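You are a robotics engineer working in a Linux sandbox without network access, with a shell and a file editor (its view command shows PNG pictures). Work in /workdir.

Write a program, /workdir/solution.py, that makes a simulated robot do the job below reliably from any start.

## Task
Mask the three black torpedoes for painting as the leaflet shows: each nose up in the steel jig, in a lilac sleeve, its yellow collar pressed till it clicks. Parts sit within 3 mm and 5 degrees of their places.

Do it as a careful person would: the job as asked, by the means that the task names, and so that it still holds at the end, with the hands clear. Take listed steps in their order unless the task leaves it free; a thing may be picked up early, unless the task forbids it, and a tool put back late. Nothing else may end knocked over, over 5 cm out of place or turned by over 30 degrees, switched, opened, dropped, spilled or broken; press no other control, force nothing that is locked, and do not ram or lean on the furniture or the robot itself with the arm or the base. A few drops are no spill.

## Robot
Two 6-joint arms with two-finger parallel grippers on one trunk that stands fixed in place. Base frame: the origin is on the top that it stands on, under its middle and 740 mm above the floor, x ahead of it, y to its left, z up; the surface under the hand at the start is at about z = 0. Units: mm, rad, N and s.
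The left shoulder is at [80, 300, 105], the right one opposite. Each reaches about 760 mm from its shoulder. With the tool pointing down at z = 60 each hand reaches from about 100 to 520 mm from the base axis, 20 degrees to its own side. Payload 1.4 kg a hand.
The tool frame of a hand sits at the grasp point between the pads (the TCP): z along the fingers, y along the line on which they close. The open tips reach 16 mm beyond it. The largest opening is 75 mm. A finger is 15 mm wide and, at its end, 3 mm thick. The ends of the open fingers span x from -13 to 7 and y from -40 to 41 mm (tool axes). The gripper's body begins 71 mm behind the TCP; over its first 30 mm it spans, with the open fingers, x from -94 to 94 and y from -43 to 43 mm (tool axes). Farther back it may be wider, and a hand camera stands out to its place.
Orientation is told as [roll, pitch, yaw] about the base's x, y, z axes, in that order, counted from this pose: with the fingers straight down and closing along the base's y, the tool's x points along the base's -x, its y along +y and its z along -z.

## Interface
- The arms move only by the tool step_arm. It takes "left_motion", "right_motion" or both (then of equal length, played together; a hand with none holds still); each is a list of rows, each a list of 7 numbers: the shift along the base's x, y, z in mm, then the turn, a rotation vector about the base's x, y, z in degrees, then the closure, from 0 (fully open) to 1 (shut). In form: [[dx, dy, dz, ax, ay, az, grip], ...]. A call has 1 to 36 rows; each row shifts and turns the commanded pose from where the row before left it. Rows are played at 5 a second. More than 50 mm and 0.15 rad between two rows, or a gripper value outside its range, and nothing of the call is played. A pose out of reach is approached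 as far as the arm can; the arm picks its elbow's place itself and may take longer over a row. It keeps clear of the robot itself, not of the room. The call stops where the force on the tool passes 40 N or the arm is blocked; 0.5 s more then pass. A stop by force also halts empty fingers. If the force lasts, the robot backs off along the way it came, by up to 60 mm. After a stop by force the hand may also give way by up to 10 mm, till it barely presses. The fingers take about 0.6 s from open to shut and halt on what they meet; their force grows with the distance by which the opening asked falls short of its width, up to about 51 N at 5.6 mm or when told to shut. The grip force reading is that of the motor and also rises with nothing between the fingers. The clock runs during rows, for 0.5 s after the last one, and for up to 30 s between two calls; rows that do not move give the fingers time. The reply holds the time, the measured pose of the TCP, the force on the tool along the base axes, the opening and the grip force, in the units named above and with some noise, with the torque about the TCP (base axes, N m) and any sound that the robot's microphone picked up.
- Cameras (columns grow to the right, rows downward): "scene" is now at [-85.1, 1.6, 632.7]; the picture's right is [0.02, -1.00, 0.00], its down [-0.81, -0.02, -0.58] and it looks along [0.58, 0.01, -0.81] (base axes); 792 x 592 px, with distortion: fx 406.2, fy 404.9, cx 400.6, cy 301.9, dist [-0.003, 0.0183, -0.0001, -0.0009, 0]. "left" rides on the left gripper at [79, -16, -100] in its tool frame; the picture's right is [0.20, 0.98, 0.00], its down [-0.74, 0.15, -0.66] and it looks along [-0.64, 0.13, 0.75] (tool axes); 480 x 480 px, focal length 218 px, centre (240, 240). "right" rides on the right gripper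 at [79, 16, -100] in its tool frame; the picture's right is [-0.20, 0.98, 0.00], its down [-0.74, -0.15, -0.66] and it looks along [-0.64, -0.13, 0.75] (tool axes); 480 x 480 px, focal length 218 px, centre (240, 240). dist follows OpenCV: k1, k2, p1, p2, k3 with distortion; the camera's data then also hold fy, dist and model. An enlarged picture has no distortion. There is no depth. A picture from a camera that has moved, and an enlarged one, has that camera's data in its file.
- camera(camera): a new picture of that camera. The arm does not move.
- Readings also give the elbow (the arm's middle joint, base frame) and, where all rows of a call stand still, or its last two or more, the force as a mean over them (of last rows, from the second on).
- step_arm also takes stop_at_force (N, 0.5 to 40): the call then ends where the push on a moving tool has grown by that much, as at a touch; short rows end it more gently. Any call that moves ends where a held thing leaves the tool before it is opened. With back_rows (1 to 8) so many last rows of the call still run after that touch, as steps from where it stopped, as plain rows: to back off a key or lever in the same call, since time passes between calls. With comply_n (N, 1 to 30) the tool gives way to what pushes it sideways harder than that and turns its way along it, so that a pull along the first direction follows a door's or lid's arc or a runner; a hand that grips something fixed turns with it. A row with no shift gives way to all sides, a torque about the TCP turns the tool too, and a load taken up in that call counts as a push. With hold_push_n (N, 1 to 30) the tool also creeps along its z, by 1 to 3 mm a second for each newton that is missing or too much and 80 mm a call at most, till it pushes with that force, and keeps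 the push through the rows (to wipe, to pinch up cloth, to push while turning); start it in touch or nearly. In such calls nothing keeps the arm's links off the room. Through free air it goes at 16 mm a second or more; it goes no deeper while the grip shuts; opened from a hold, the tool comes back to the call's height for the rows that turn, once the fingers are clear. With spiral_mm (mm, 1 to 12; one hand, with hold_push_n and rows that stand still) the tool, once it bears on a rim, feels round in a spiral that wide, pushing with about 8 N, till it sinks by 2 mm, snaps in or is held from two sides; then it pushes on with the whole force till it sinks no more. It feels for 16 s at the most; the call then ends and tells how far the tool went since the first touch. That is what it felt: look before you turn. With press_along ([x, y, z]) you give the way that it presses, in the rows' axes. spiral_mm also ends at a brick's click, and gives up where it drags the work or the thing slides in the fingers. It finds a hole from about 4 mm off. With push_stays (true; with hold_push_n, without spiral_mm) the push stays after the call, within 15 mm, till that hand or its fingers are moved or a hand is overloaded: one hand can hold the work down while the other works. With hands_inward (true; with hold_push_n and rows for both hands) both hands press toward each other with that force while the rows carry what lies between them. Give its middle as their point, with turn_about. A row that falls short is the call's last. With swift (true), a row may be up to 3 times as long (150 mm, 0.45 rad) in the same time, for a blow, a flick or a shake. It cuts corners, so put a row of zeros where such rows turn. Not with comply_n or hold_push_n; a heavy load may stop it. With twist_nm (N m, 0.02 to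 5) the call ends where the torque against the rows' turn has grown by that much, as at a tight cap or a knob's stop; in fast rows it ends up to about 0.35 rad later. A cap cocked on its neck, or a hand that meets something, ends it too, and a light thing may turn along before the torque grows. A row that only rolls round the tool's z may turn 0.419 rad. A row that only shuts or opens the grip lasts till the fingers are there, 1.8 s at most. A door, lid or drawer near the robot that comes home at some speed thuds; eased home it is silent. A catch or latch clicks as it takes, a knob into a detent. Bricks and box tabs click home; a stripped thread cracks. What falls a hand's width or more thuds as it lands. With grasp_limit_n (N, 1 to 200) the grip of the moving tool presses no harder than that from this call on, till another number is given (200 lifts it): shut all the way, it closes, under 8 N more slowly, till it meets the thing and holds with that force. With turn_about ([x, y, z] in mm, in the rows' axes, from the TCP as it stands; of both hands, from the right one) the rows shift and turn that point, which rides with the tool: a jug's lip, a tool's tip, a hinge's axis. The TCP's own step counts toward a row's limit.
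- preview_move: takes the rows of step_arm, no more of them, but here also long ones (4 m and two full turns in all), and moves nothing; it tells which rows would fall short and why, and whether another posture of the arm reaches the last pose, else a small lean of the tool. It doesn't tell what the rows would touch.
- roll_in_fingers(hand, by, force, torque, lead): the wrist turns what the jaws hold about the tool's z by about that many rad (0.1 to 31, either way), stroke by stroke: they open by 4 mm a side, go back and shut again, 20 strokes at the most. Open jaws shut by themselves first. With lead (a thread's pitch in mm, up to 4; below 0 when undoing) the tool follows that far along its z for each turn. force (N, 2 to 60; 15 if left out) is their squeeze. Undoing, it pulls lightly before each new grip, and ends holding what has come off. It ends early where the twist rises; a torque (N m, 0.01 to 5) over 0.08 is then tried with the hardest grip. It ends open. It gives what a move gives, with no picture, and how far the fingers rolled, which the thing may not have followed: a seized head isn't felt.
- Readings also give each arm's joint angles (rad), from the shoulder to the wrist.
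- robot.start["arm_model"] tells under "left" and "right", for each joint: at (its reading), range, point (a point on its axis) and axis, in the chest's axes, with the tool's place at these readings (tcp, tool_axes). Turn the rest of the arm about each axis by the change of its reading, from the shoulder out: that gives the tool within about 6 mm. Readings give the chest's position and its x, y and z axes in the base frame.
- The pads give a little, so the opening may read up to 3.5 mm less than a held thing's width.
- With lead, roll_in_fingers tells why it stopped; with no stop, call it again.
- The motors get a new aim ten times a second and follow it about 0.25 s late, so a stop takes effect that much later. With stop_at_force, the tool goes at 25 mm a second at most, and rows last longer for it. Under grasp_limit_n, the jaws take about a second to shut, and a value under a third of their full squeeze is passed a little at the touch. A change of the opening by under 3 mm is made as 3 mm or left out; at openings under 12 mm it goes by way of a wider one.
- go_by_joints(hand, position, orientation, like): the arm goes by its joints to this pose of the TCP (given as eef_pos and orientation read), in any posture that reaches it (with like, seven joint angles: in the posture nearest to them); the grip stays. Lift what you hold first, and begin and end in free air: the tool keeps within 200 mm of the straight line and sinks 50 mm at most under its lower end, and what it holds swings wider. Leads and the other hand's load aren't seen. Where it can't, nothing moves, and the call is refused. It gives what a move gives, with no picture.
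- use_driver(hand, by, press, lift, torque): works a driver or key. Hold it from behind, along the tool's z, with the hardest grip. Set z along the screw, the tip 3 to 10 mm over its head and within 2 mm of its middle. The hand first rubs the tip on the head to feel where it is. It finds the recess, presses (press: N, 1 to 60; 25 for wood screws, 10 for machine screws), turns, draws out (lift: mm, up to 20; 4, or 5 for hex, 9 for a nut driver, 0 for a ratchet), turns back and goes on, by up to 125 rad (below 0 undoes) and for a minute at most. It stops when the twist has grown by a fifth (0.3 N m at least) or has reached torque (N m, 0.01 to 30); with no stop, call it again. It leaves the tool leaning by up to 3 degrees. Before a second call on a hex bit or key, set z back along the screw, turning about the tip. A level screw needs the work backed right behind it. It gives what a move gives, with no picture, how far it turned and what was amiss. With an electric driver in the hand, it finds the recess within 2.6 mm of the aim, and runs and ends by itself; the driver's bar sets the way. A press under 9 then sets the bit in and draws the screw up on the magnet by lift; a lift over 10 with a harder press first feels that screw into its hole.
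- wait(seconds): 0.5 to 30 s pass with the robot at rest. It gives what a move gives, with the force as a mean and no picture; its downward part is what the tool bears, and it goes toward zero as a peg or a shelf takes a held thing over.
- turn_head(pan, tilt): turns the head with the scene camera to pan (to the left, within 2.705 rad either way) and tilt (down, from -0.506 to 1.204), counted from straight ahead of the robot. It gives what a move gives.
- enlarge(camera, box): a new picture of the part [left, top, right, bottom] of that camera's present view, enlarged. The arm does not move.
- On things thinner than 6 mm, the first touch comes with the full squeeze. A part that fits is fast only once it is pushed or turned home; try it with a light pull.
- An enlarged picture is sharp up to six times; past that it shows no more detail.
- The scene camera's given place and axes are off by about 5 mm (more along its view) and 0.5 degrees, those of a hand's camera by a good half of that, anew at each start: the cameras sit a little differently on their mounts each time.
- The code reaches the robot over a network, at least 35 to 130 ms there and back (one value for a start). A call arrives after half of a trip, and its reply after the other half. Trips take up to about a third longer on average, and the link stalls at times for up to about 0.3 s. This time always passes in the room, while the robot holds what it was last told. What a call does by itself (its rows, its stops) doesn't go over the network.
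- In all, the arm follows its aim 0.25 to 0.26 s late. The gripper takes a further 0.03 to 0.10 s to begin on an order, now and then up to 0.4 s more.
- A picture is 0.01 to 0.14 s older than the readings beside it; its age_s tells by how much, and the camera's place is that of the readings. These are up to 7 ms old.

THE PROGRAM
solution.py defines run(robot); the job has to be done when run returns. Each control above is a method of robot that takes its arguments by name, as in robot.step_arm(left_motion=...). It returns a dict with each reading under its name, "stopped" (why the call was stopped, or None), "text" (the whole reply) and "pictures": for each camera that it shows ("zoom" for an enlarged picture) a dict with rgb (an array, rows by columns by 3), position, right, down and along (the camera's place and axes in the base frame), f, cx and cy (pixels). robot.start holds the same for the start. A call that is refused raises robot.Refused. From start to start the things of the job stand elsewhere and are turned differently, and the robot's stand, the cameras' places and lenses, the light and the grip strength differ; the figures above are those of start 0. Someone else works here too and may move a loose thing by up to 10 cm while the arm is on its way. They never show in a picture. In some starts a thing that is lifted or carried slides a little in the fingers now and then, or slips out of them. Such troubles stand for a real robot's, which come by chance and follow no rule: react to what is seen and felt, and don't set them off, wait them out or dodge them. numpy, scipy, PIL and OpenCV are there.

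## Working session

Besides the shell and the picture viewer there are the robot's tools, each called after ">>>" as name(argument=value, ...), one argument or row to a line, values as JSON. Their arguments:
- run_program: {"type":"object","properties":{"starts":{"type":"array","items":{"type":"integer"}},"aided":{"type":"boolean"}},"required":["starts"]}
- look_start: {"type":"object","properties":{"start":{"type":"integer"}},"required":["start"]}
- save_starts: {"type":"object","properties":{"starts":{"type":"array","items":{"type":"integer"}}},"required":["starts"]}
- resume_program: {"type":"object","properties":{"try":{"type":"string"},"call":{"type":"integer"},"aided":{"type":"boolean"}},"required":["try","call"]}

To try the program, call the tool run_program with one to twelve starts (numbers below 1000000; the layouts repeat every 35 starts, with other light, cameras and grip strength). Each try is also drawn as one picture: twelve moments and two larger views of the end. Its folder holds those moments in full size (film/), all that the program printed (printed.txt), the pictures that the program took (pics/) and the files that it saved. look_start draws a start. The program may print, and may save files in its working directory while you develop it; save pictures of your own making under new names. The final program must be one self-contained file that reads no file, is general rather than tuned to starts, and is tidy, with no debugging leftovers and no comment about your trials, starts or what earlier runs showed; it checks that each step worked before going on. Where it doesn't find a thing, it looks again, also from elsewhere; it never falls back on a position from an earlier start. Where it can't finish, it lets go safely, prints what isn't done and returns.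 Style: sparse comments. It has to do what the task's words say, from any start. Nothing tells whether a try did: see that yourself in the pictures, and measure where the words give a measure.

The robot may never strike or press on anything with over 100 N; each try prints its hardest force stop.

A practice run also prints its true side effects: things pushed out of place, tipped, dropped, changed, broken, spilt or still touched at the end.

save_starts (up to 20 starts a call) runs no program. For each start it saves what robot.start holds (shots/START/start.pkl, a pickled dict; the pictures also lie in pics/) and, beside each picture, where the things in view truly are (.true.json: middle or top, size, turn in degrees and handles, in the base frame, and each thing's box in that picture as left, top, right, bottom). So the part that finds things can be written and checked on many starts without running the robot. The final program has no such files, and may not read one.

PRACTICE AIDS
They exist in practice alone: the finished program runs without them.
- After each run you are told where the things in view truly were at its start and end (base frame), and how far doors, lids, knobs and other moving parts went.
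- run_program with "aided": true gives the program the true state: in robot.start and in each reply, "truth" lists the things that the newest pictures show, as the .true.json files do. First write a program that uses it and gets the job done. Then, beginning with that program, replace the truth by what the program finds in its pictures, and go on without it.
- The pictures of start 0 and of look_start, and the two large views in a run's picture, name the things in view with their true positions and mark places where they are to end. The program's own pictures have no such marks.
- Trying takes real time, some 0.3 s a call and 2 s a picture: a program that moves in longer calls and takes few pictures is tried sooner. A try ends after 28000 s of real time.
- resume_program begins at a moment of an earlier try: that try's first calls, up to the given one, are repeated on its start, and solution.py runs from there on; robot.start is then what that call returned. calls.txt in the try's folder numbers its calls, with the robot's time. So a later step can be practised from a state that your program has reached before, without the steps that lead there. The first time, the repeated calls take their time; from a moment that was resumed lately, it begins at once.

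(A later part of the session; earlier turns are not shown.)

>>> run_program(
  starts=[0,1,4,5,6,7,8,9,10,23,33,11],
  aided=true,
)

```text
start 0: the program ran to its end; ended at 586 s after 417 calls; force stops 0; side effects: none; picture: runs/011_start0/film.png
truly, at the start (base frame, mm): primed torpedo middle [407.0, 180.0, 94.0], turned -90.0 degrees; lilac masking sleeve middle [437.0, -200.0, 59.0], turned -90.0 degrees; primed torpedo middle [371.0, 236.0, 94.0], turned -105.0 degrees; lilac masking sleeve middle [401.0, -251.0, 60.0], turned -91.0 degrees; primed torpedo middle [337.0, 290.0, 94.0], turned -90.0 degrees; lilac masking sleeve middle [367.0, -310.0, 59.0], turned -90.0 degrees; yellow masking collar middle [201.0, 46.0, 16.0], turned -126.0 degrees; yellow masking collar middle [269.0, 174.0, 16.0], turned -140.0 degrees; yellow masking collar middle [251.0, 113.0, 16.0], turned 25.0 degrees; spray jig middle [387.0, -10.0, 33.0], turned -90.0 degrees; masking board middle [357.0, -10.0, 28.0], turned -90.0 degrees; leaflet middle [642.0, -10.0, 133.0], turned -90.0 degrees
truly, at the end (base frame, mm): primed torpedo middle [387.0, 55.0, 100.0], turned -109.0 degrees; lilac masking sleeve middle [388.0, -75.0, 105.0], turned -72.0 degrees; primed torpedo middle [387.0, -10.0, 100.0], turned -143.0 degrees; lilac masking sleeve middle [387.0, -10.0, 105.0], turned -85.0 degrees; primed torpedo middle [388.0, -75.0, 100.0], turned -124.0 degrees; lilac masking sleeve middle [387.0, 55.0, 105.0], turned -66.0 degrees; yellow masking collar middle [389.0, -75.0, 160.0], turned -154.0 degrees; yellow masking collar middle [387.0, 55.0, 160.0], turned -119.0 degrees; yellow masking collar middle [388.0, -10.0, 160.0], turned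 64.0 degrees
the collar is not where it was

start 1: the program ran to its end; ended at 577 s after 426 calls; force stops 0; side effects: none; picture: runs/011_start1/film.png
truly, at the start (base frame, mm): primed torpedo middle [407.0, 280.0, 94.0], turned -90.0 degrees; lilac masking sleeve middle [437.0, -100.0, 59.0], turned -90.0 degrees; primed torpedo middle [372.0, 335.0, 94.0], turned -90.0 degrees; lilac masking sleeve middle [402.0, -155.0, 59.0], turned -90.0 degrees; primed torpedo middle [337.0, 390.0, 94.0], turned -90.0 degrees; lilac masking sleeve middle [367.0, -210.0, 59.0], turned -90.0 degrees; yellow masking collar middle [202.0, -55.0, 16.0], turned 18.0 degrees; yellow masking collar middle [254.0, -150.0, 16.0], turned -91.0 degrees; yellow masking collar middle [217.0, 67.0, 16.0], turned 121.0 degrees; spray jig middle [387.0, 90.0, 33.0], turned -90.0 degrees; masking board middle [357.0, 90.0, 28.0], turned -90.0 degrees; leaflet middle [642.0, 90.0, 133.0], turned -90.0 degrees
truly, at the end (base frame, mm): primed torpedo middle [387.0, 155.0, 100.0], turned -107.0 degrees; lilac masking sleeve middle [387.0, 155.0, 105.0], turned -100.0 degrees; primed torpedo middle [387.0, 90.0, 100.0], turned -130.0 degrees; lilac masking sleeve middle [387.0, 25.0, 105.0], turned -51.0 degrees; primed torpedo middle [387.0, 25.0, 100.0], turned -136.0 degrees; lilac masking sleeve middle [388.0, 90.0, 105.0], turned -42.0 degrees; yellow masking collar middle [388.0, 90.0, 160.0], turned 34.0 degrees; yellow masking collar middle [387.0, 25.0, 160.0], turned -82.0 degrees; yellow masking collar middle [387.0, 155.0, 160.0], turned 157.0 degrees; masking board middle [357.0, 90.0, 28.0], turned -90.0 degrees; spray jig middle [387.0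, 90.0, 33.0], turned -90.0 degrees
the left arm stopped: stopped in row 10 (left hand): the held thing left the tool; the commanded pose is now the measured one

start 4: the program ran to its end; ended at 551 s after 415 calls; force stops 0; side effects: none; picture: runs/011_start4/film.png
truly, at the start (base frame, mm): primed torpedo middle [357.0, 80.0, 94.0], turned -90.0 degrees; lilac masking sleeve middle [387.0, -300.0, 59.0], turned -83.0 degrees; primed torpedo middle [322.0, 135.0, 94.0], turned -90.0 degrees; lilac masking sleeve middle [352.0, -355.0, 59.0], turned -90.0 degrees; primed torpedo middle [287.0, 190.0, 94.0], turned -90.0 degrees; lilac masking sleeve middle [317.0, -410.0, 59.0], turned -90.0 degrees; yellow masking collar middle [253.0, -274.0, 16.0], turned 86.0 degrees; yellow masking collar middle [235.0, -126.0, 16.0], turned -5.0 degrees; spray jig middle [337.0, -110.0, 33.0], turned -90.0 degrees; masking board middle [307.0, -110.0, 28.0], turned -90.0 degrees; leaflet middle [598.0, -139.0, 133.0], turned -91.0 degrees; blue tray middle [197.0, 635.0, 13.0], turned -90.0 degrees
truly, at the end (base frame, mm): primed torpedo middle [337.0, -46.0, 100.0], turned -117.0 degrees; lilac masking sleeve middle [337.0, -110.0, 105.0], turned -68.0 degrees; primed torpedo middle [337.0, -111.0, 100.0], turned -130.0 degrees; lilac masking sleeve middle [337.0, -45.0, 105.0], turned -53.0 degrees; primed torpedo middle [338.0, -174.0, 100.0], turned -130.0 degrees; lilac masking sleeve middle [338.0, -174.0, 105.0], turned -27.0 degrees; yellow masking collar middle [337.0, -111.0, 160.0], turned 10.0 degrees; yellow masking collar middle [338.0, -173.0, 160.0], turned 144.0 degrees; yellow masking collar middle [337.0, -46.0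, 160.0], turned 5.0 degrees; spray jig middle [337.0, -110.0, 33.0], turned -90.0 degrees; blue tray middle [197.0, 635.0, 13.0], turned -90.0 degrees; masking board middle [307.0, -110.0, 28.0], turned -90.0 degrees
the torpedo is not where it was

start 5: the program ran to its end; ended at 509 s after 390 calls; force stops 0; side effects: none; picture: runs/011_start5/film.png
truly, at the start (base frame, mm): primed torpedo middle [407.0, 80.0, 94.0], turned -90.0 degrees; lilac masking sleeve middle [437.0, -300.0, 59.0], turned -90.0 degrees; primed torpedo middle [372.0, 135.0, 94.0], turned -90.0 degrees; lilac masking sleeve middle [402.0, -355.0, 59.0], turned -90.0 degrees; primed torpedo middle [337.0, 190.0, 94.0], turned -90.0 degrees; lilac masking sleeve middle [367.0, -410.0, 59.0], turned -90.0 degrees; yellow masking collar middle [236.0, -356.0, 16.0], turned 106.0 degrees; yellow masking collar middle [195.0, -103.0, 16.0], turned -22.0 degrees; yellow masking collar middle [275.0, -226.0, 16.0], turned 44.0 degrees; spray jig middle [387.0, -110.0, 33.0], turned -90.0 degrees; masking board middle [357.0, -110.0, 28.0], turned -90.0 degrees; leaflet middle [643.0, -101.0, 133.0], turned -90.0 degrees; blue tray middle [247.0, 635.0, 13.0], turned -90.0 degrees
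truly, at the end (base frame, mm): primed torpedo middle [387.0, -45.0, 100.0], turned -115.0 degrees; lilac masking sleeve middle [387.0, -175.0, 105.0], turned -69.0 degrees; primed torpedo middle [386.0, -110.0, 100.0], turned -129.0 degrees; lilac masking sleeve middle [387.0, -110.0, 105.0], turned -59.0 degrees; primed torpedo middle [387.0, -175.0, 100.0], turned -117.0 degrees; lilac masking sleeve middle [387.0, -45.0, 105.0], turned -59.0 degrees; yellow masking collar middle [387.0, -175.0, 160.0], turned -168.0 degrees; yellow masking collar middle [387.0, -45.0, 160.0], turned 3.0 degrees; yellow masking collar middle [386.0, -110.0, 160.0], turned 88.0 degrees; blue tray middle [247.0, 635.0, 13.0], turned -90.0 degrees; spray jig middle [387.0, -110.0, 33.0], turned -90.0 degrees; masking board middle [357.0, -110.0, 28.0], turned -90.0 degrees

start 6: the program ran to its end; ended at 531 s after 412 calls; force stops 0; side effects: none; picture: runs/011_start6/film.png
truly, at the start (base frame, mm): primed torpedo middle [407.0, 80.0, 94.0], turned -90.0 degrees; lilac masking sleeve middle [437.0, -300.0, 59.0], turned -90.0 degrees; primed torpedo middle [372.0, 135.0, 94.0], turned -90.0 degrees; lilac masking sleeve middle [402.0, -355.0, 59.0], turned -90.0 degrees; primed torpedo middle [337.0, 190.0, 94.0], turned -90.0 degrees; lilac masking sleeve middle [367.0, -410.0, 59.0], turned -90.0 degrees; yellow masking collar middle [185.0, -163.0, 16.0], turned -109.0 degrees; yellow masking collar middle [303.0, -366.0, 16.0], turned -171.0 degrees; yellow masking collar middle [232.0, -353.0, 16.0], turned -53.0 degrees; spray jig middle [387.0, -110.0, 33.0], turned -90.0 degrees; masking board middle [357.0, -110.0, 28.0], turned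 -90.0 degrees; leaflet middle [642.0, -110.0, 133.0], turned -90.0 degrees; blue tray middle [247.0, 635.0, 13.0], turned -90.0 degrees
truly, at the end (base frame, mm): primed torpedo middle [387.0, -45.0, 100.0], turned -116.0 degrees; lilac masking sleeve middle [387.0, -175.0, 105.0], turned -58.0 degrees; primed torpedo middle [387.0, -110.0, 100.0], turned -131.0 degrees; lilac masking sleeve middle [387.0, -110.0, 105.0], turned -58.0 degrees; primed torpedo middle [387.0, -175.0, 100.0], turned -115.0 degrees; lilac masking sleeve middle [387.0, -45.0, 105.0], turned -61.0 degrees; yellow masking collar middle [387.0, -175.0, 160.0], turned -88.0 degrees; yellow masking collar middle [387.0, -45.0, 160.0], turned -116.0 degrees; yellow masking collar middle [387.0, -110.0, 160.0], turned 50.0 degrees; blue tray middle [247.0, 635.0, 13.0], turned -90.0 degrees; spray jig middle [387.0, -110.0, 33.0], turned -90.0 degrees; masking board middle [357.0, -110.0, 28.0], turned -90.0 degrees

start 7: the program ran to its end; ended at 514 s after 406 calls; force stops 0; side effects: none; picture: runs/011_start7/film.png
truly, at the start (base frame, mm): primed torpedo middle [407.0, 80.0, 94.0], turned -90.0 degrees; lilac masking sleeve middle [437.0, -300.0, 59.0], turned -90.0 degrees; primed torpedo middle [372.0, 135.0, 94.0], turned -90.0 degrees; lilac masking sleeve middle [402.0, -355.0, 59.0], turned -90.0 degrees; primed torpedo middle [337.0, 190.0, 94.0], turned -90.0 degrees; lilac masking sleeve middle [367.0, -410.0, 59.0], turned -90.0 degrees; yellow masking collar middle [193.0, -194.0, 16.0], turned 74.0 degrees; yellow masking collar middle [306.0, 47.0, 16.0], turned 8.0 degrees; yellow masking collar middle [252.0, -120.0, 16.0], turned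 -119.0 degrees; spray jig middle [387.0, -110.0, 33.0], turned -90.0 degrees; masking board middle [357.0, -110.0, 28.0], turned -90.0 degrees; leaflet middle [645.0, -92.0, 133.0], turned -91.0 degrees; blue tray middle [247.0, 635.0, 13.0], turned -90.0 degrees
truly, at the end (base frame, mm): primed torpedo middle [387.0, -45.0, 100.0], turned -114.0 degrees; lilac masking sleeve middle [387.0, -175.0, 105.0], turned -68.0 degrees; primed torpedo middle [387.0, -110.0, 100.0], turned -132.0 degrees; lilac masking sleeve middle [387.0, -110.0, 105.0], turned -62.0 degrees; primed torpedo middle [387.0, -175.0, 100.0], turned -129.0 degrees; lilac masking sleeve middle [387.0, -45.0, 105.0], turned -60.0 degrees; yellow masking collar middle [387.0, -175.0, 160.0], turned 114.0 degrees; yellow masking collar middle [387.0, -45.0, 160.0], turned 14.0 degrees; yellow masking collar middle [387.0, -110.0, 160.0], turned -120.0 degrees; blue tray middle [247.0, 635.0, 13.0], turned -90.0 degrees; spray jig middle [387.0, -110.0, 33.0], turned -90.0 degrees; masking board middle [357.0, -110.0, 28.0], turned -90.0 degrees

start 8: the program ran to its end; ended at 515 s after 403 calls; force stops 0; side effects: none; picture: runs/011_start8/film.png
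truly, at the start (base frame, mm): primed torpedo middle [407.0, 80.0, 94.0], turned -90.0 degrees; lilac masking sleeve middle [437.0, -300.0, 59.0], turned -90.0 degrees; primed torpedo middle [372.0, 135.0, 94.0], turned -90.0 degrees; lilac masking sleeve middle [402.0, -355.0, 59.0], turned -90.0 degrees; primed torpedo middle [337.0, 190.0, 94.0], turned -90.0 degrees; lilac masking sleeve middle [367.0, -410.0, 59.0], turned -90.0 degrees; yellow masking collar middle [242.0, -390.0, 16.0], turned 129.0 degrees; yellow masking collar middle [229.0, -50.0, 16.0], turned 16.0 degrees; yellow masking collar middle [303.0, -131.0, 16.0], turned -85.0 degrees; blue tray middle [247.0, 635.0, 13.0], turned -90.0 degrees; masking board middle [357.0, -110.0, 28.0], turned -90.0 degrees; spray jig middle [387.0, -110.0, 33.0], turned -90.0 degrees
truly, at the end (base frame, mm): primed torpedo middle [387.0, -45.0, 100.0], turned -114.0 degrees; lilac masking sleeve middle [387.0, -175.0, 105.0], turned -68.0 degrees; primed torpedo middle [387.0, -110.0, 100.0], turned -132.0 degrees; lilac masking sleeve middle [387.0, -110.0, 105.0], turned -61.0 degrees; primed torpedo middle [386.0, -175.0, 100.0], turned -131.0 degrees; lilac masking sleeve middle [387.0, -45.0, 105.0], turned -58.0 degrees; yellow masking collar middle [387.0, -110.0, 160.0], turned -136.0 degrees; yellow masking collar middle [387.0, -45.0, 160.0], turned 26.0 degrees; yellow masking collar middle [386.0, -175.0, 160.0], turned -87.0 degrees; blue tray middle [247.0, 635.0, 13.0], turned -90.0 degrees; spray jig middle [387.0, -110.0, 33.0], turned -90.0 degrees; masking board middle [357.0, -110.0, 28.0], turned -90.0 degrees

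start 9: the program ran to its end; ended at 547 s after 398 calls; force stops 0; side effects: none; picture: runs/011_start9/film.png
truly, at the start (base frame, mm): primed torpedo middle [357.0, 80.0, 94.0], turned -90.0 degrees; lilac masking sleeve middle [386.0, -305.0, 60.0], turned -48.0 degrees; primed torpedo middle [322.0, 135.0, 94.0], turned -90.0 degrees; lilac masking sleeve middle [352.0, -355.0, 59.0], turned -90.0 degrees; primed torpedo middle [287.0, 190.0, 94.0], turned -90.0 degrees; lilac masking sleeve middle [317.0, -410.0, 59.0], turned -90.0 degrees; yellow masking collar middle [180.0, -28.0, 16.0], turned -136.0 degrees; yellow masking collar middle [253.0, -120.0, 16.0], turned 8.0 degrees; spray jig middle [337.0, -110.0, 33.0], turned -90.0 degrees; masking board middle [307.0, -110.0, 28.0], turned -90.0 degrees; leaflet middle [592.0, -110.0, 133.0], turned -90.0 degrees
truly, at the end (base frame, mm): primed torpedo middle [337.0, -45.0, 100.0], turned -118.0 degrees; lilac masking sleeve middle [337.0, -110.0, 105.0], turned -38.0 degrees; primed torpedo middle [337.0, -110.0, 100.0], turned -114.0 degrees; lilac masking sleeve middle [337.0, -45.0, 105.0], turned -48.0 degrees; primed torpedo middle [337.0, -175.0, 100.0], turned -130.0 degrees; lilac masking sleeve middle [337.0, -175.0, 105.0], turned -15.0 degrees; yellow masking collar middle [337.0, -45.0, 160.0], turned -161.0 degrees; yellow masking collar middle [338.0, -110.0, 160.0], turned -134.0 degrees; yellow masking collar middle [337.0, -175.0, 160.0], turned 23.0 degrees; spray jig middle [337.0, -110.0, 33.0], turned -90.0 degrees; masking board middle [307.0, -110.0, 28.0], turned -90.0 degrees

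start 10: the program ran to its end; ended at 459 s after 358 calls; force stops 0; side effects: none; picture: runs/011_start10/film.png
truly, at the start (base frame, mm): primed torpedo middle [357.0, 30.0, 94.0], turned -90.0 degrees; lilac masking sleeve middle [387.0, -349.0, 59.0], turned -89.0 degrees; primed torpedo middle [322.0, 85.0, 94.0], turned -90.0 degrees; lilac masking sleeve middle [352.0, -405.0, 59.0], turned -90.0 degrees; primed torpedo middle [287.0, 140.0, 94.0], turned -90.0 degrees; lilac masking sleeve middle [317.0, -460.0, 59.0], turned -90.0 degrees; yellow masking collar middle [212.0, -441.0, 16.0], turned 64.0 degrees; yellow masking collar middle [138.0, -195.0, 16.0], turned -43.0 degrees; yellow masking collar middle [179.0, -123.0, 16.0], turned -92.0 degrees; spray jig middle [337.0, -160.0, 33.0], turned -90.0 degrees; masking board middle [307.0, -160.0, 28.0], turned -90.0 degrees
truly, at the end (base frame, mm): primed torpedo middle [337.0, -95.0, 100.0], turned -116.0 degrees; lilac masking sleeve middle [338.0, -225.0, 105.0], turned -48.0 degrees; primed torpedo middle [338.0, -159.0, 100.0], turned -135.0 degrees; lilac masking sleeve middle [338.0, -159.0, 105.0], turned -58.0 degrees; primed torpedo middle [337.0, -225.0, 100.0], turned -136.0 degrees; lilac masking sleeve middle [337.0, -95.0, 105.0], turned -48.0 degrees; yellow masking collar middle [339.0, -158.0, 160.0], turned 172.0 degrees; yellow masking collar middle [138.0, -195.0, 16.0], turned -43.0 degrees; yellow masking collar middle [337.0, -95.0, 160.0], turned -77.0 degrees; spray jig middle [337.0, -160.0, 33.0], turned -90.0 degrees; masking board middle [307.0, -160.0, 28.0], turned -90.0 degrees
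no collar within reach
no collar within reach
no collar within reach
no collar within reach

start 23: the program ran to its end; ended at 508 s after 386 calls; force stops 0; side effects: none; picture: runs/011_start23/film.png
truly, at the start (base frame, mm): primed torpedo middle [357.0, 30.0, 94.0], turned -90.0 degrees; lilac masking sleeve middle [387.0, -350.0, 59.0], turned -90.0 degrees; primed torpedo middle [322.0, 85.0, 94.0], turned -90.0 degrees; lilac masking sleeve middle [352.0, -405.0, 59.0], turned -90.0 degrees; primed torpedo middle [287.0, 140.0, 94.0], turned -90.0 degrees; lilac masking sleeve middle [317.0, -460.0, 59.0], turned -90.0 degrees; yellow masking collar middle [206.0, 29.0, 16.0], turned -14.0 degrees; yellow masking collar middle [238.0, -144.0, 16.0], turned -19.0 degrees; spray jig middle [337.0, -160.0, 33.0], turned -90.0 degrees; masking board middle [307.0, -160.0, 28.0], turned -90.0 degrees; leaflet middle [592.0, -160.0, 133.0], turned -90.0 degrees; blue tray middle [197.0, 585.0, 13.0], turned -90.0 degrees
truly, at the end (base frame, mm): primed torpedo middle [337.0, -95.0, 100.0], turned -117.0 degrees; lilac masking sleeve middle [337.0, -225.0, 105.0], turned -53.0 degrees; primed torpedo middle [336.0, -160.0, 100.0], turned -131.0 degrees; lilac masking sleeve middle [337.0, -160.0, 105.0], turned -57.0 degrees; primed torpedo middle [336.0, -225.0, 100.0], turned -136.0 degrees; lilac masking sleeve middle [337.0, -95.0, 105.0], turned -49.0 degrees; yellow masking collar middle [337.0, -95.0, 160.0], turned -24.0 degrees; yellow masking collar middle [336.0, -160.0, 160.0], turned -9.0 degrees; yellow masking collar middle [337.0, -225.0, 160.0], turned 49.0 degrees; spray jig middle [337.0, -160.0, 33.0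], turned -90.0 degrees; blue tray middle [197.0, 585.0, 13.0], turned -90.0 degrees; masking board middle [307.0, -160.0, 28.0], turned -90.0 degrees

start 33: the program ran to its end; ended at 263 s after 244 calls; force stops 0; side effects: none; picture: runs/011_start33/film.png
truly, at the start (base frame, mm): primed torpedo middle [357.0, -20.0, 94.0], turned -90.0 degrees; lilac masking sleeve middle [387.0, -400.0, 59.0], turned -90.0 degrees; primed torpedo middle [322.0, 35.0, 94.0], turned -90.0 degrees; lilac masking sleeve middle [352.0, -455.0, 59.0], turned -90.0 degrees; primed torpedo middle [287.0, 90.0, 94.0], turned -90.0 degrees; yellow masking collar middle [236.0, -17.0, 16.0], turned 128.0 degrees; yellow masking collar middle [134.0, -166.0, 16.0], turned -5.0 degrees; yellow masking collar middle [180.0, -166.0, 16.0], turned 155.0 degrees; spray jig middle [337.0, -210.0, 33.0], turned -90.0 degrees; masking board middle [307.0, -210.0, 28.0], turned -90.0 degrees; leaflet middle [592.0, -210.0, 133.0], turned -90.0 degrees; blue tray middle [197.0, 535.0, 13.0], turned -90.0 degrees
truly, at the end (base frame, mm): primed torpedo middle [337.0, -145.0, 100.0], turned -121.0 degrees; lilac masking sleeve middle [338.0, -210.0, 105.0], turned -69.0 degrees; primed torpedo middle [337.0, -210.0, 100.0], turned -140.0 degrees; lilac masking sleeve middle [338.0, -145.0, 105.0], turned -45.0 degrees; primed torpedo middle [337.0, -275.0, 100.0], turned -122.0 degrees; lilac masking sleeve middle [317.0, -510.0, 59.0], turned -90.0 degrees; yellow masking collar middle [236.0, -17.0, 16.0], turned 128.0 degrees; yellow masking collar middle [134.0, -166.0, 16.0], turned -5.0 degrees; yellow masking collar middle [180.0, -166.0, 16.0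], turned 155.0 degrees; spray jig middle [337.0, -210.0, 33.0], turned -90.0 degrees; masking board middle [307.0, -210.0, 28.0], turned -90.0 degrees; blue tray middle [197.0, 535.0, 13.0], turned -90.0 degrees; leaflet middle [592.0, -210.0, 133.0], turned -90.0 degrees
no sleeve within reach
no sleeve within reach
no sleeve within reach
no sleeve within reach

start 11: the program ran to its end; ended at 514 s after 406 calls; force stops 0; side effects: none; picture: runs/011_start11/film.png
truly, at the start (base frame, mm): primed torpedo middle [407.0, 80.0, 94.0], turned -90.0 degrees; lilac masking sleeve middle [437.0, -300.0, 59.0], turned -90.0 degrees; primed torpedo middle [372.0, 135.0, 94.0], turned -90.0 degrees; lilac masking sleeve middle [402.0, -355.0, 59.0], turned -90.0 degrees; primed torpedo middle [337.0, 190.0, 94.0], turned -90.0 degrees; lilac masking sleeve middle [367.0, -410.0, 59.0], turned -90.0 degrees; yellow masking collar middle [265.0, -247.0, 16.0], turned 78.0 degrees; yellow masking collar middle [288.0, -457.0, 16.0], turned -20.0 degrees; yellow masking collar middle [254.0, -92.0, 16.0], turned 98.0 degrees; spray jig middle [387.0, -110.0, 33.0], turned -90.0 degrees; masking board middle [357.0, -110.0, 28.0], turned -90.0 degrees; leaflet middle [642.0, -110.0, 133.0], turned -90.0 degrees
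truly, at the end (base frame, mm): primed torpedo middle [387.0, -45.0, 100.0], turned -114.0 degrees; lilac masking sleeve middle [387.0, -175.0, 105.0], turned -68.0 degrees; primed torpedo middle [386.0, -110.0, 100.0], turned -133.0 degrees; lilac masking sleeve middle [387.0, -110.0, 105.0], turned -59.0 degrees; primed torpedo middle [387.0, -175.0, 100.0], turned -129.0 degrees; lilac masking sleeve middle [387.0, -45.0, 105.0], turned -58.0 degrees; yellow masking collar middle [387.0, -175.0, 160.0], turned 115.0 degrees; yellow masking collar middle [387.0, -45.0, 160.0], turned 53.0 degrees; yellow masking collar middle [386.0, -110.0, 160.0], turned 91.0 degrees; blue tray middle [247.0, 635.0, 13.0], turned -90.0 degrees; spray jig middle [387.0, -110.0, 33.0], turned -90.0 degrees; masking board middle [357.0, -110.0, 28.0], turned -90.0 degrees
```

```bash
cd /workdir; for s in 10 33; do echo == $s; grep -v "fit \|CHECK" runs/011_start$s/dev.txt | tail -5 | cut -c1-200; done; for s in 0 1 4; do echo == $s; grep -B7 -A12 TROUBLE runs/011_start$s/dev.txt | cut -c1-210; done
```

```text
== 10
[352 453s] TROUBLE no collar within reach
[358 453s] SURVEY 0.6s [ 341.1 -167.7] c[ 142 -202   16]
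[358 453s]    stacks s 55.5 t 16.0[0.0 0.5] | s 55.4 c 152.9 t 16.0[1.0 1.3] | s 55.6 c 152.8 t 16.0[-0.1  0.4]
[358 453s] TROUBLE no collar within reach
[358 453s] END real 556s cpu 26s
== 33
[235 258s] TROUBLE no sleeve within reach
[244 258s] SURVEY 0.8s [ 338.7 -227.3] c[238 -35  16] c[ 182 -182   16] c[ 137 -182   16]
[244 258s]    stacks t 16.0[-0.1  0.6] | s 56.3 t 16.0[-0.1  0.7] | s 56.6 t 16.0[-0.1  0.6]
[244 258s] TROUBLE no sleeve within reach
[244 258s] END real 339s cpu 18s
== 0
[245 335s]    grip (40,) gap 39.9 N 0.1
[246 337s] CHECKPOINT step
[254 342s] SURVEY 0.7s [389.6  -8.0] c[203  49  16] c[272 176  16] c[254 115  16]
[254 342s]    stacks s 55.9 t 16.0[0.1 0.2] | s 55.4 t 16.0[ 0.4 -0.1] | s 56.0 t 16.0[ 0.3 -0.1]
[254 342s] PLAN 0.6s cost 1.6 right collar [253.6 115.4  16.0] tilt 36 head 65
[255 346s]    grip (45.4,) gap 44.8 N 0.0
[257 353s]        fit anchor 0.00 1.00 [0.0 0.0 0.0 0.0 0.0 0.0]
[257 353s] TROUBLE the collar is not where it was
[257 353s] CHECKPOINT step
[265 360s] SURVEY 0.7s [389.6  -8.0] c[203  49  16] c[272 176  16] c[255  31  16]
[265 360s]    stacks s 55.9 t 16.0[0.1 0.2] | s 55.4 t 16.0[ 0.4 -0.1] | s 56.0 t 16.0[ 0.3 -0.1]
[265 360s] PLAN 0.6s cost 1.7 right collar [271.8 176.2  16.0] tilt 36 head 51
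[266 363s]    grip (45.4,) gap 44.8 N 0.1
[268 371s]        fit anchor 1.00 1.00 [-0.4  2.1  1.2  0.0  0.1  0.0]
[271 374s]        fit anchor 0.99 1.00 [-0.2 -0.9 -0.4  0.0  0.1  0.0]
[279 386s]    grip (0, 2) gap 17.9 N 4.1
[280 388s] CHECKPOINT fit
[280 388s] FIT collar [390.4  56.8 152.6] cost 0.1 head 71
[282 393s]        fit anchor 0.96 1.00 [ 1.6 -1.9 -0.7 -0.1 -0.2 -0.0]
[283 393s]        fit measure_held 0.84 1.00 [ 0.7  1.6  0.3  1.0 -0.4 -0.1]
== 1
[138 164s]    grip (41.0,) gap 39.9 N 0.1
[140 172s]        fit anchor 0.98 1.00 [ 1.1 -2.0 -2.5 -0.4  0.0 -0.0]
[143 175s]        fit anchor 0.95 1.00 [ 1.5  1.8  0.1 -0.0 -0.1  0.0]
[148 182s]    grip (0, 6) gap 18.7 N 4.2
[149 184s] CHECKPOINT fit
[149 184s] FIT sleeve [390.4  21.9  54.6] cost 4.3 head -16
[150 187s]    !! stopped in row 10 (left hand): the held thing left the tool; the commanded pose is now the measured one ['heard: thud', 'stopped in row 10 (left hand): the held thing left the tool; the command
[150 187s] TROUBLE the left arm stopped: stopped in row 10 (left hand): the held thing left the tool; the commanded pose is now the measured one
[151 188s]    relax [  54.3 -122.2  160.7] mouth 31.3 lean [-10.1  13.0] F [0.0 0.0 0.5] gap 0.0 TRUE [ 402 -155   59] t0 10.0
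[152 189s]    grip (40,) gap 40.0 N 0.1
[152 189s] CHECKPOINT step
[160 195s] SURVEY 0.5s [390.8  87.1] s[ 368 -211   59] s[ 403 -157   59] s-lying[ 393 -127   20] c[205 -57  16] c[ 256 -151   16] c[220  65  16]
[160 195s]    stacks t 16.0[ 0.0 -0.3] | t 16.0[-0.0 -0.3] | t 16.0[ 0.0 -0.3]
[160 195s] PLAN 0.4s cost 5.0 left sleeve [ 403.3 -156.9   59.0] tilt 45 head -53
[161 197s]    grip (41.0,) gap 40.0 N 0.0
[163 204s]        fit anchor 0.92 1.00 [ 1.1 -3.3 -1.5 -0.4  0.2 -0.0]
[166 208s]        fit anchor 0.89 1.00 [ 1.3  2.3 -0.6  0.0 -0.0  0.0]
[169 212s]    grip (0, 6) gap 17.7 N 7.1
[170 215s] CHECKPOINT fit
[170 215s] FIT sleeve [390.4  21.9  54.6] cost 4.7 head -16
== 4
[312 423s]        fit anchor 0.98 1.00 [-1.0  0.3  1.8  0.0 -0.0 -0.0]
[313 423s]        fit measure_held 0.77 1.00 [-0.7 -0.5 -1.3 -0.7  0.6 -0.0]
[314 423s]        fit measure_held 0.53 1.00 [ 1.3  1.1 -1.0  0.6 -0.6 -0.0]
[314 423s]        held: tcp in part [-4.4  0.1 21.1] tilt 24.4
[314 423s]    locate [-2.6 -2.0 42.7] mouth 11.3 lean [0.5 0.3] F [ 0.4 -0.9  0.7] gap 18.9 TRUE [ 335 -111  202] t1 196.0
[315 425s]    lower 38 [-3.1 -2.1 29.7] mouth -1.7 lean [1.2 0.9] F [3.5 2.0 3.5] gap 18.9 TRUE [ 335 -112  189] t1 182.0
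[316 425s]        fit anchor 0.49 1.00 [ 0.3  0.2  1.5  0.0 -0.0 -0.0]
[316 425s] TROUBLE the torpedo is not where it was
[317 426s]    relax [-3.2 -2.0 28.8] mouth -2.6 lean [1.3 0.9] F [2.0 1.2 2.7] gap 18.9 TRUE [ 335 -112  188] t1 182.0
[318 427s] CHECKPOINT step
[325 432s] SURVEY 0.5s [ 333.4 -112.8] c[ 250 -277   16]
[325 432s]    stacks s 55.7 t 16.0[ 0.1 -0.1] | s 56.3 t 16.0[0.3 0.3] | s 55.4 c 152.9 t 16.0[ 0.1 -0.1]
[325 432s] CHECKPOINT fit
[325 432s] FIT collar [ 333.9 -112.1  152.6] cost 0.0 head 46
[327 439s]        fit anchor 0.98 1.00 [-0.4  0.5  0.1  0.1  0.0 -0.0]
[328 439s]        fit measure_held 0.75 1.00 [-1.3 -1.1 -0.1  0.1  0.1  0.0]
[329 439s]        fit measure_held 0.55 1.00 [ 0.2  0.2 -0.2  0.3 -0.3 -0.0]
[329 439s]        held: tcp in part [-2.8 -0.1 21.4] tilt 24.0
[329 439s]    locate [-5.1 -3.8 46.6] mouth 15.2 lean [0.5 0.2] F [ 0.5 -0.1  1.5] gap 18.9 TRUE [ 332 -113  207] t0 200.0
[330 440s]    lower 38 [-3.3 -2.6 32.7] mouth 1.3 lean [0.9 0.7] F [ 0.6 -0.3  2.8] gap 18.9 TRUE [ 334 -112  193] t0 187.0
```

```bash
cd /workdir && for d in runs/011_*; do echo "$d $(tail -1 $d/dev.txt)"; grep -A1 "heard: snap" $d/dev.txt | grep -v "heard\|--" | cut -c1-130; grep '!!' $d/dev.txt | grep -v snap | cut -c1-200; done
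```

```text
runs/011_start0 [417 585s] END real 692s cpu 31s
[308 424s]    push 12 [ 4.4  5.3 -3.3] F [ 0.0 -0.2 15.3] gap 17.1 TRUE [392  60 160] t4 153.0
[360 500s]    push 16 [ 3.9  4.2 -3.3] F [-1.2 -2.3 17.8] gap 17.1 TRUE [393  -5 160] t4 153.0
[407 572s]    push 16 [ 4.0  3.7 -3.3] F [-3.0 -2.0 18.7] gap 16.7 TRUE [393 -71 160] t3 153.0
runs/011_start1 [426 576s] END real 660s cpu 29s
[316 425s]    push 24 [  5.8  -3.9 -11.8] F [-2.3  3.0 25.1] gap 16.6 TRUE [394  20 160] t4 153.0
[367 499s]    push 16 [ 5.7 -2.5 -4.2] F [-3.0  1.0 16.1] gap 16.8 TRUE [394  86 160] t4 153.0
[416 565s]    push 12 [ 4.2  1.3 -3.4] F [-0.7 -0.5 16.3] gap 17.4 TRUE [391 154 160] t2 153.0
[150 187s]    !! stopped in row 10 (left hand): the held thing left the tool; the commanded pose is now the measured one ['heard: thud', 'stopped in row 10 (left hand): the held thing left the tool; t
runs/011_start10 [358 453s] END real 556s cpu 26s
[279 376s]    push 12 [ 6.2  2.1 -0.8] F [-1.3  0.7 15.7] gap 16.4 TRUE [342 -92 160] t3 153.0
[329 443s]    push 16 [ 7.3  1.5 -1.0] F [ 0.0  0.8 18.5] gap 17.1 TRUE [ 344 -158  160] t3 153.0
runs/011_start11 [406 514s] END real 616s cpu 26s
[287 359s]    push 8 [ 1.7  1.6 -2.8] F [ 0.3 -0.2 11.0] gap 17.2 TRUE [389 -43 160] t1 154.0
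[342 433s]    push 20 [ 4.4  4.0 -8.4] F [-2.4 -0.8 20.5] gap 17.2 TRUE [ 394 -107  160] t3 153.0
[396 503s]    push 20 [ 4.6  1.4 -9.0] F [-3.3 -0.5 21.3] gap 17.2 TRUE [ 394 -173  160] t3 153.0
runs/011_start23 [386 507s] END real 604s cpu 25s
[277 366s]    push 20 [ 5.3  2.2 -5.0] F [-2.4 -1.5 19.7] gap 17.3 TRUE [343 -92 160] t3 153.0
[326 433s]    push 12 [ 2.6  0.4 -0.4] F [-2.2 -1.1 12.7] gap 17.3 TRUE [ 342 -157  160] t3 153.0
[376 498s]    push 8 [ 0.6  0.1 -0.4] F [-1.0  0.1 10.9] gap 17.3 TRUE [ 341 -224  160] t1 154.0
runs/011_start33 [244 258s] END real 339s cpu 18s
runs/011_start4 [415 550s] END real 693s cpu 28s
[284 381s]    push 8 [-1.8 -1.2 -3.0] F [-0.7 -1.1 12.2] gap 17.3 TRUE [338 -44 160] t1 154.0
[351 466s]    push 8 [-2.3 -1.1 -3.5] F [-0.3  0.2 13.1] gap 17.3 TRUE [ 339 -108  160] t1 154.0
[405 539s]    push 20 [ 0.1 -0.1 -9.2] F [-2.5 -0.1 24.2] gap 17.8 TRUE [ 343 -172  160] t1 154.0
runs/011_start5 [390 508s] END real 615s cpu 25s
[283 367s]    push 12 [ 3.8  3.6 -2.9] F [-0.9 -1.4 15.0] gap 17.0 TRUE [392 -42 160] t3 153.0
[332 435s]    push 12 [ 4.6  1.6 -2.2] F [-0.9  0.5 14.9] gap 17.3 TRUE [ 392 -107  160] t3 153.0
[380 498s]    push 12 [ 2.5  0.8 -2.7] F [ 0.0  0.5 15.0] gap 16.6 TRUE [ 391 -174  160] t2 153.0
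runs/011_start6 [412 530s] END real 641s cpu 26s
[303 384s]    push 20 [ 2.6  6.2 -8.9] F [-3.0 -2.4 20.2] gap 16.9 TRUE [392 -39 160] t3 153.0
[353 452s]    push 8 [ 0.2  2.7 -2.6] F [ 1.7  0.6 12.0] gap 16.9 TRUE [ 389 -108  160] t1 154.0
[402 519s]    push 12 [ 0.1  1.9 -3.3] F [ 0.2 -0.4 16.4] gap 17.2 TRUE [ 390 -173  160] t1 153.0
runs/011_start7 [406 514s] END real 585s cpu 25s
[293 367s]    push 20 [ 2.4  7.5 -9.7] F [-2.8 -2.5 22.0] gap 17.2 TRUE [393 -40 160] t4 153.0
[346 437s]    push 12 [ 1.7  3.1 -4.0] F [-0.6  0.3 16.5] gap 17.2 TRUE [ 390 -108  160] t2 153.0
[396 503s]    push 12 [ 1.2  3.4 -3.5] F [-0.9  0.5 13.3] gap 17.0 TRUE [ 391 -173  160] t2 153.0
runs/011_start8 [403 514s] END real 613s cpu 26s
[286 361s]    push 12 [ 5.8  4.2 -3.7] F [-1.3 -0.9 14.4] gap 17.3 TRUE [392 -41 160] t3 153.0
[342 434s]    push 16 [ 5.4  3.0 -4.2] F [-0.3 -0.4 19.4] gap 17.3 TRUE [ 393 -107  160] t3 153.0
[393 503s]    push 12 [ 3.6  2.2 -3.1] F [-0.5  0.0 15.7] gap 17.3 TRUE [ 391 -174  160] t2 153.0
runs/011_start9 [398 546s] END real 636s cpu 25s
[285 393s]    push 12 [ 3.5  1.9 -2.3] F [-0.8 -0.1 15.3] gap 17.2 TRUE [342 -42 160] t2 153.0
[338 464s]    push 20 [ 5.8  2.8 -6.5] F [-2.6 -1.8 19.6] gap 17.2 TRUE [ 343 -107  160] t3 153.0
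[388 535s]    push 20 [ 5.5 -0.1 -6.5] F [-1.5  0.1 21.1] gap 17.2 TRUE [ 344 -173  160] t3 153.0
```

```bash
cd /workdir && cat > /tmp/t.py <<'EOF'
import pickle,numpy as np,glob,collections
np.set_printoptions(precision=3,suppress=True,linewidth=170)
A=[]
for d in sorted(glob.glob('runs/011_*'))+['runs/010_start2']:
    M=pickle.load(open(d+'/moves.pkl','rb'))
    for m in M: m['run']=d[5:]
    A+=M
P=[m for m in A if m['F'][2]>7]
dq=np.array([m['qa']-m['q'] for m in P]);tau=np.array([-(m['F']@m['J'][:3]/1000+m['T']@m['J'][3:]) for m in P])
for j in range(6):
    p=np.polyfit(dq[:,j],tau[:,j],1);print(j,p,'res',np.std(tau[:,j]-np.polyval(p,dq[:,j])).round(3),'dq',np.percentile(dq[:,j],[3,50,97]))
# end error of follows
G=collections.defaultdict(list);prev={}
for m in A:
    k=(m['run'],m['side'])
    if 'qs' in m and k in prev:
        qs=np.vstack([prev[k]['q'],m['qs']]);G[m['who']].append((m['q']-qs[-1],qs[-1]-qs[max(0,len(qs)-4)],m['qa']-m['q'],k,m['J']))
    prev[k]=m
for w,L in G.items():
    e=np.array([l[0] for l in L]);d=np.array([l[1] for l in L]);lag=np.array([l[2] for l in L])
    c=np.array([l[4][:3]@l[0] for l in L])
    print(w,len(L),'cart mean',c.mean(0).round(1),'sd',c.std(0).round(1))
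    for s in (1,-1):
        print('   dir',s,'err*1e3',' '.join('%5.1f±%4.1f'%(1e3*e[d[:,j]*s>0.004,j].mean(),1e3*e[d[:,j]*s>0.004,j].std()) if (d[:,j]*s>0.004).sum()>3 else ' '*10 for j in range(6)),
          '| lag',' '.join('%5.1f±%4.1f'%(1e3*lag[d[:,j]*s>0.004,j].mean(),1e3*lag[d[:,j]*s>0.004,j].std()) if (d[:,j]*s>0.004).sum()>3 else ' '*10 for j in range(6)))
EOF
python3 /tmp/t.py
```

```text
0 [-4.661  0.008] res 0.234 dq [-0.007  0.     0.007]
1 [76.058  0.591] res 0.559 dq [0.029 0.062 0.155]
2 [63.899  0.773] res 1.004 dq [0.023 0.063 0.123]
3 [8.289 0.436] res 0.27 dq [0.012 0.047 0.092]
4 [ 5.983 -0.04 ] res 0.1 dq [-0.013  0.003  0.043]
5 [ 4.443 -0.005] res 0.05 dq [-0.011  0.005  0.025]
travel/park 130 cart mean [-0.8 -0.5  0.2] sd [2.8 2.2 2.5]
   dir 1 err*1e3   2.0± 7.1  11.1± 6.7   6.0± 8.4  -0.3± 5.1   4.1±10.6   2.5± 7.1 | lag   4.0± 7.1   2.8± 4.8  11.4±10.1  14.8± 5.8   6.2±11.3   8.5± 6.8
   dir -1 err*1e3  -2.5±10.0 -11.3± 4.6  -2.5± 8.0  -0.8± 6.0  -5.3± 8.8  -3.0± 6.6 | lag  -3.8±10.3  -5.6± 5.5 -14.0± 7.6 -15.3± 8.8  -5.6± 9.5  -6.2± 6.5
travel/calibrate 42 cart mean [-0.3  0.  -1.8] sd [1.2 1.6 1.5]
   dir 1 err*1e3  -0.8± 4.9   2.7± 4.2   4.3± 5.3   0.9± 4.5  -1.0± 6.0  -2.0± 3.4 | lag   6.8± 4.9  11.3± 4.2  11.7± 5.3  14.1± 4.5  11.0± 6.0  12.0± 3.4
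   dir -1 err*1e3  -1.4± 3.1              2.5± 4.2  -0.9± 4.2   1.9± 4.9   0.1± 2.9 | lag  -4.6± 3.1            -18.5± 4.2 -14.1± 4.2 -11.9± 4.9 -10.1± 2.9
travel/pick 105 cart mean [-0.6  0.  -1.2] sd [1.5 1.4 2.1]
   dir 1 err*1e3   0.1± 6.0   2.9± 7.0   2.9± 5.7             -3.4± 4.3   1.8± 8.0 | lag   6.3± 6.4  11.4± 7.6  13.8± 6.7             13.2± 4.0  10.3± 8.2
   dir -1 err*1e3   5.2± 4.2  -3.0± 9.1   0.3± 7.1  -0.5± 5.5   1.5± 4.4   0.8± 2.4 | lag -11.1± 3.9 -12.8± 7.5 -16.3± 7.1 -15.9± 6.9 -12.2± 6.4 -10.4± 2.4
slide/pick 345 cart mean [-0.3 -0.4 -0.7] sd [1.4 1.4 2.4]
   dir 1 err*1e3  -2.9± 4.0  -0.2± 7.5   1.0± 5.7  -1.2± 6.1  -0.9± 4.5  -1.7± 4.3 | lag   9.5± 4.6  14.5± 8.4  16.1± 7.2  14.9± 7.6  11.7± 5.5  12.6± 5.3
   dir -1 err*1e3   0.2± 4.8  -1.4± 6.6   4.0± 8.5   0.3± 5.9   2.1± 5.1   1.2± 4.5 | lag  -6.6± 5.3 -16.0± 8.2 -20.2± 9.0 -16.6± 7.5 -13.0± 5.8 -11.0± 5.6
travel/complete 104 cart mean [-0.6 -0.4 -2.1] sd [1.7 1.6 2.3]
   dir 1 err*1e3              1.6± 7.7   5.3± 9.7   3.2± 6.9                       | lag             11.8± 7.0  11.0±10.5  10.2± 9.4                      
   dir -1 err*1e3  -0.3± 1.9   2.1± 5.8  -7.8±12.2   2.8± 5.6                       | lag  -5.7± 1.9 -16.4± 5.9  -8.2±12.2 -18.2± 5.3                      
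slide/lower 413 cart mean [-0.5 -0.2 -1.7] sd [1.1 1.1 1.9]
   dir 1 err*1e3  -0.9± 3.4   1.6± 4.9   1.9± 6.8             -2.0± 3.5  -1.4± 3.6 | lag   8.4± 4.0  12.8± 5.2  14.9± 8.2             13.3± 5.8  12.5± 4.2
   dir -1 err*1e3   0.6± 2.9   3.1± 5.7              2.0± 6.3   3.4± 4.5   0.7± 3.0 | lag  -6.8± 3.2 -19.8± 7.0            -18.2± 7.7 -13.5± 5.5 -10.0± 3.8
slide/withdraw 136 cart mean [-0.  -0.2  0.5] sd [1.5 1.3 2.2]
   dir 1 err*1e3  -2.0± 4.1  -1.2± 7.3   3.7± 4.5  -1.2± 6.3  -2.0± 3.1  -0.3± 3.6 | lag   9.0± 4.6  14.1± 7.2  12.4± 4.6  14.6± 8.3  14.1± 4.3  11.7± 3.7
   dir -1 err*1e3   0.4± 3.1  -3.6± 5.4  -1.5±13.1              2.8± 5.0   0.9± 4.0 | lag  -7.3± 3.7 -11.5± 5.8 -15.7±13.5            -14.2± 5.2 -10.4± 4.4
travel/press 32 cart mean [-0.3  0.2 -0.6] sd [1.7 1.8 2.2]
   dir 1 err*1e3   2.9± 3.4   1.5± 9.1   0.6±11.0   3.0± 5.3  -1.5± 2.6   0.2± 4.5 | lag   4.0± 4.0  10.9± 9.0  19.3±14.8  13.3±12.1  11.4± 4.4  10.2± 4.7
   dir -1 err*1e3  -2.9± 5.0              1.5± 9.3  -0.2± 5.2   0.5± 3.6   0.8± 2.6 | lag  -4.4± 4.8            -19.7± 8.1 -17.2± 9.9 -10.1± 5.0 -10.4± 4.6
slide/press 64 cart mean [-0.1  0.1 -1. ] sd [1.4 1.  1.9]
   dir 1 err*1e3   0.8± 3.1             -0.8± 9.3             -3.6± 2.4  -1.9± 4.1 | lag   9.1± 1.8             19.1±13.3             15.3± 2.5  13.8± 3.8
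   dir -1 err*1e3   1.1± 2.3   3.0± 6.3              2.0± 5.0   1.6± 3.6   2.1± 2.9 | lag -10.3± 1.4 -22.9± 9.3            -18.8± 9.3 -14.7± 3.5 -12.8± 3.6
```

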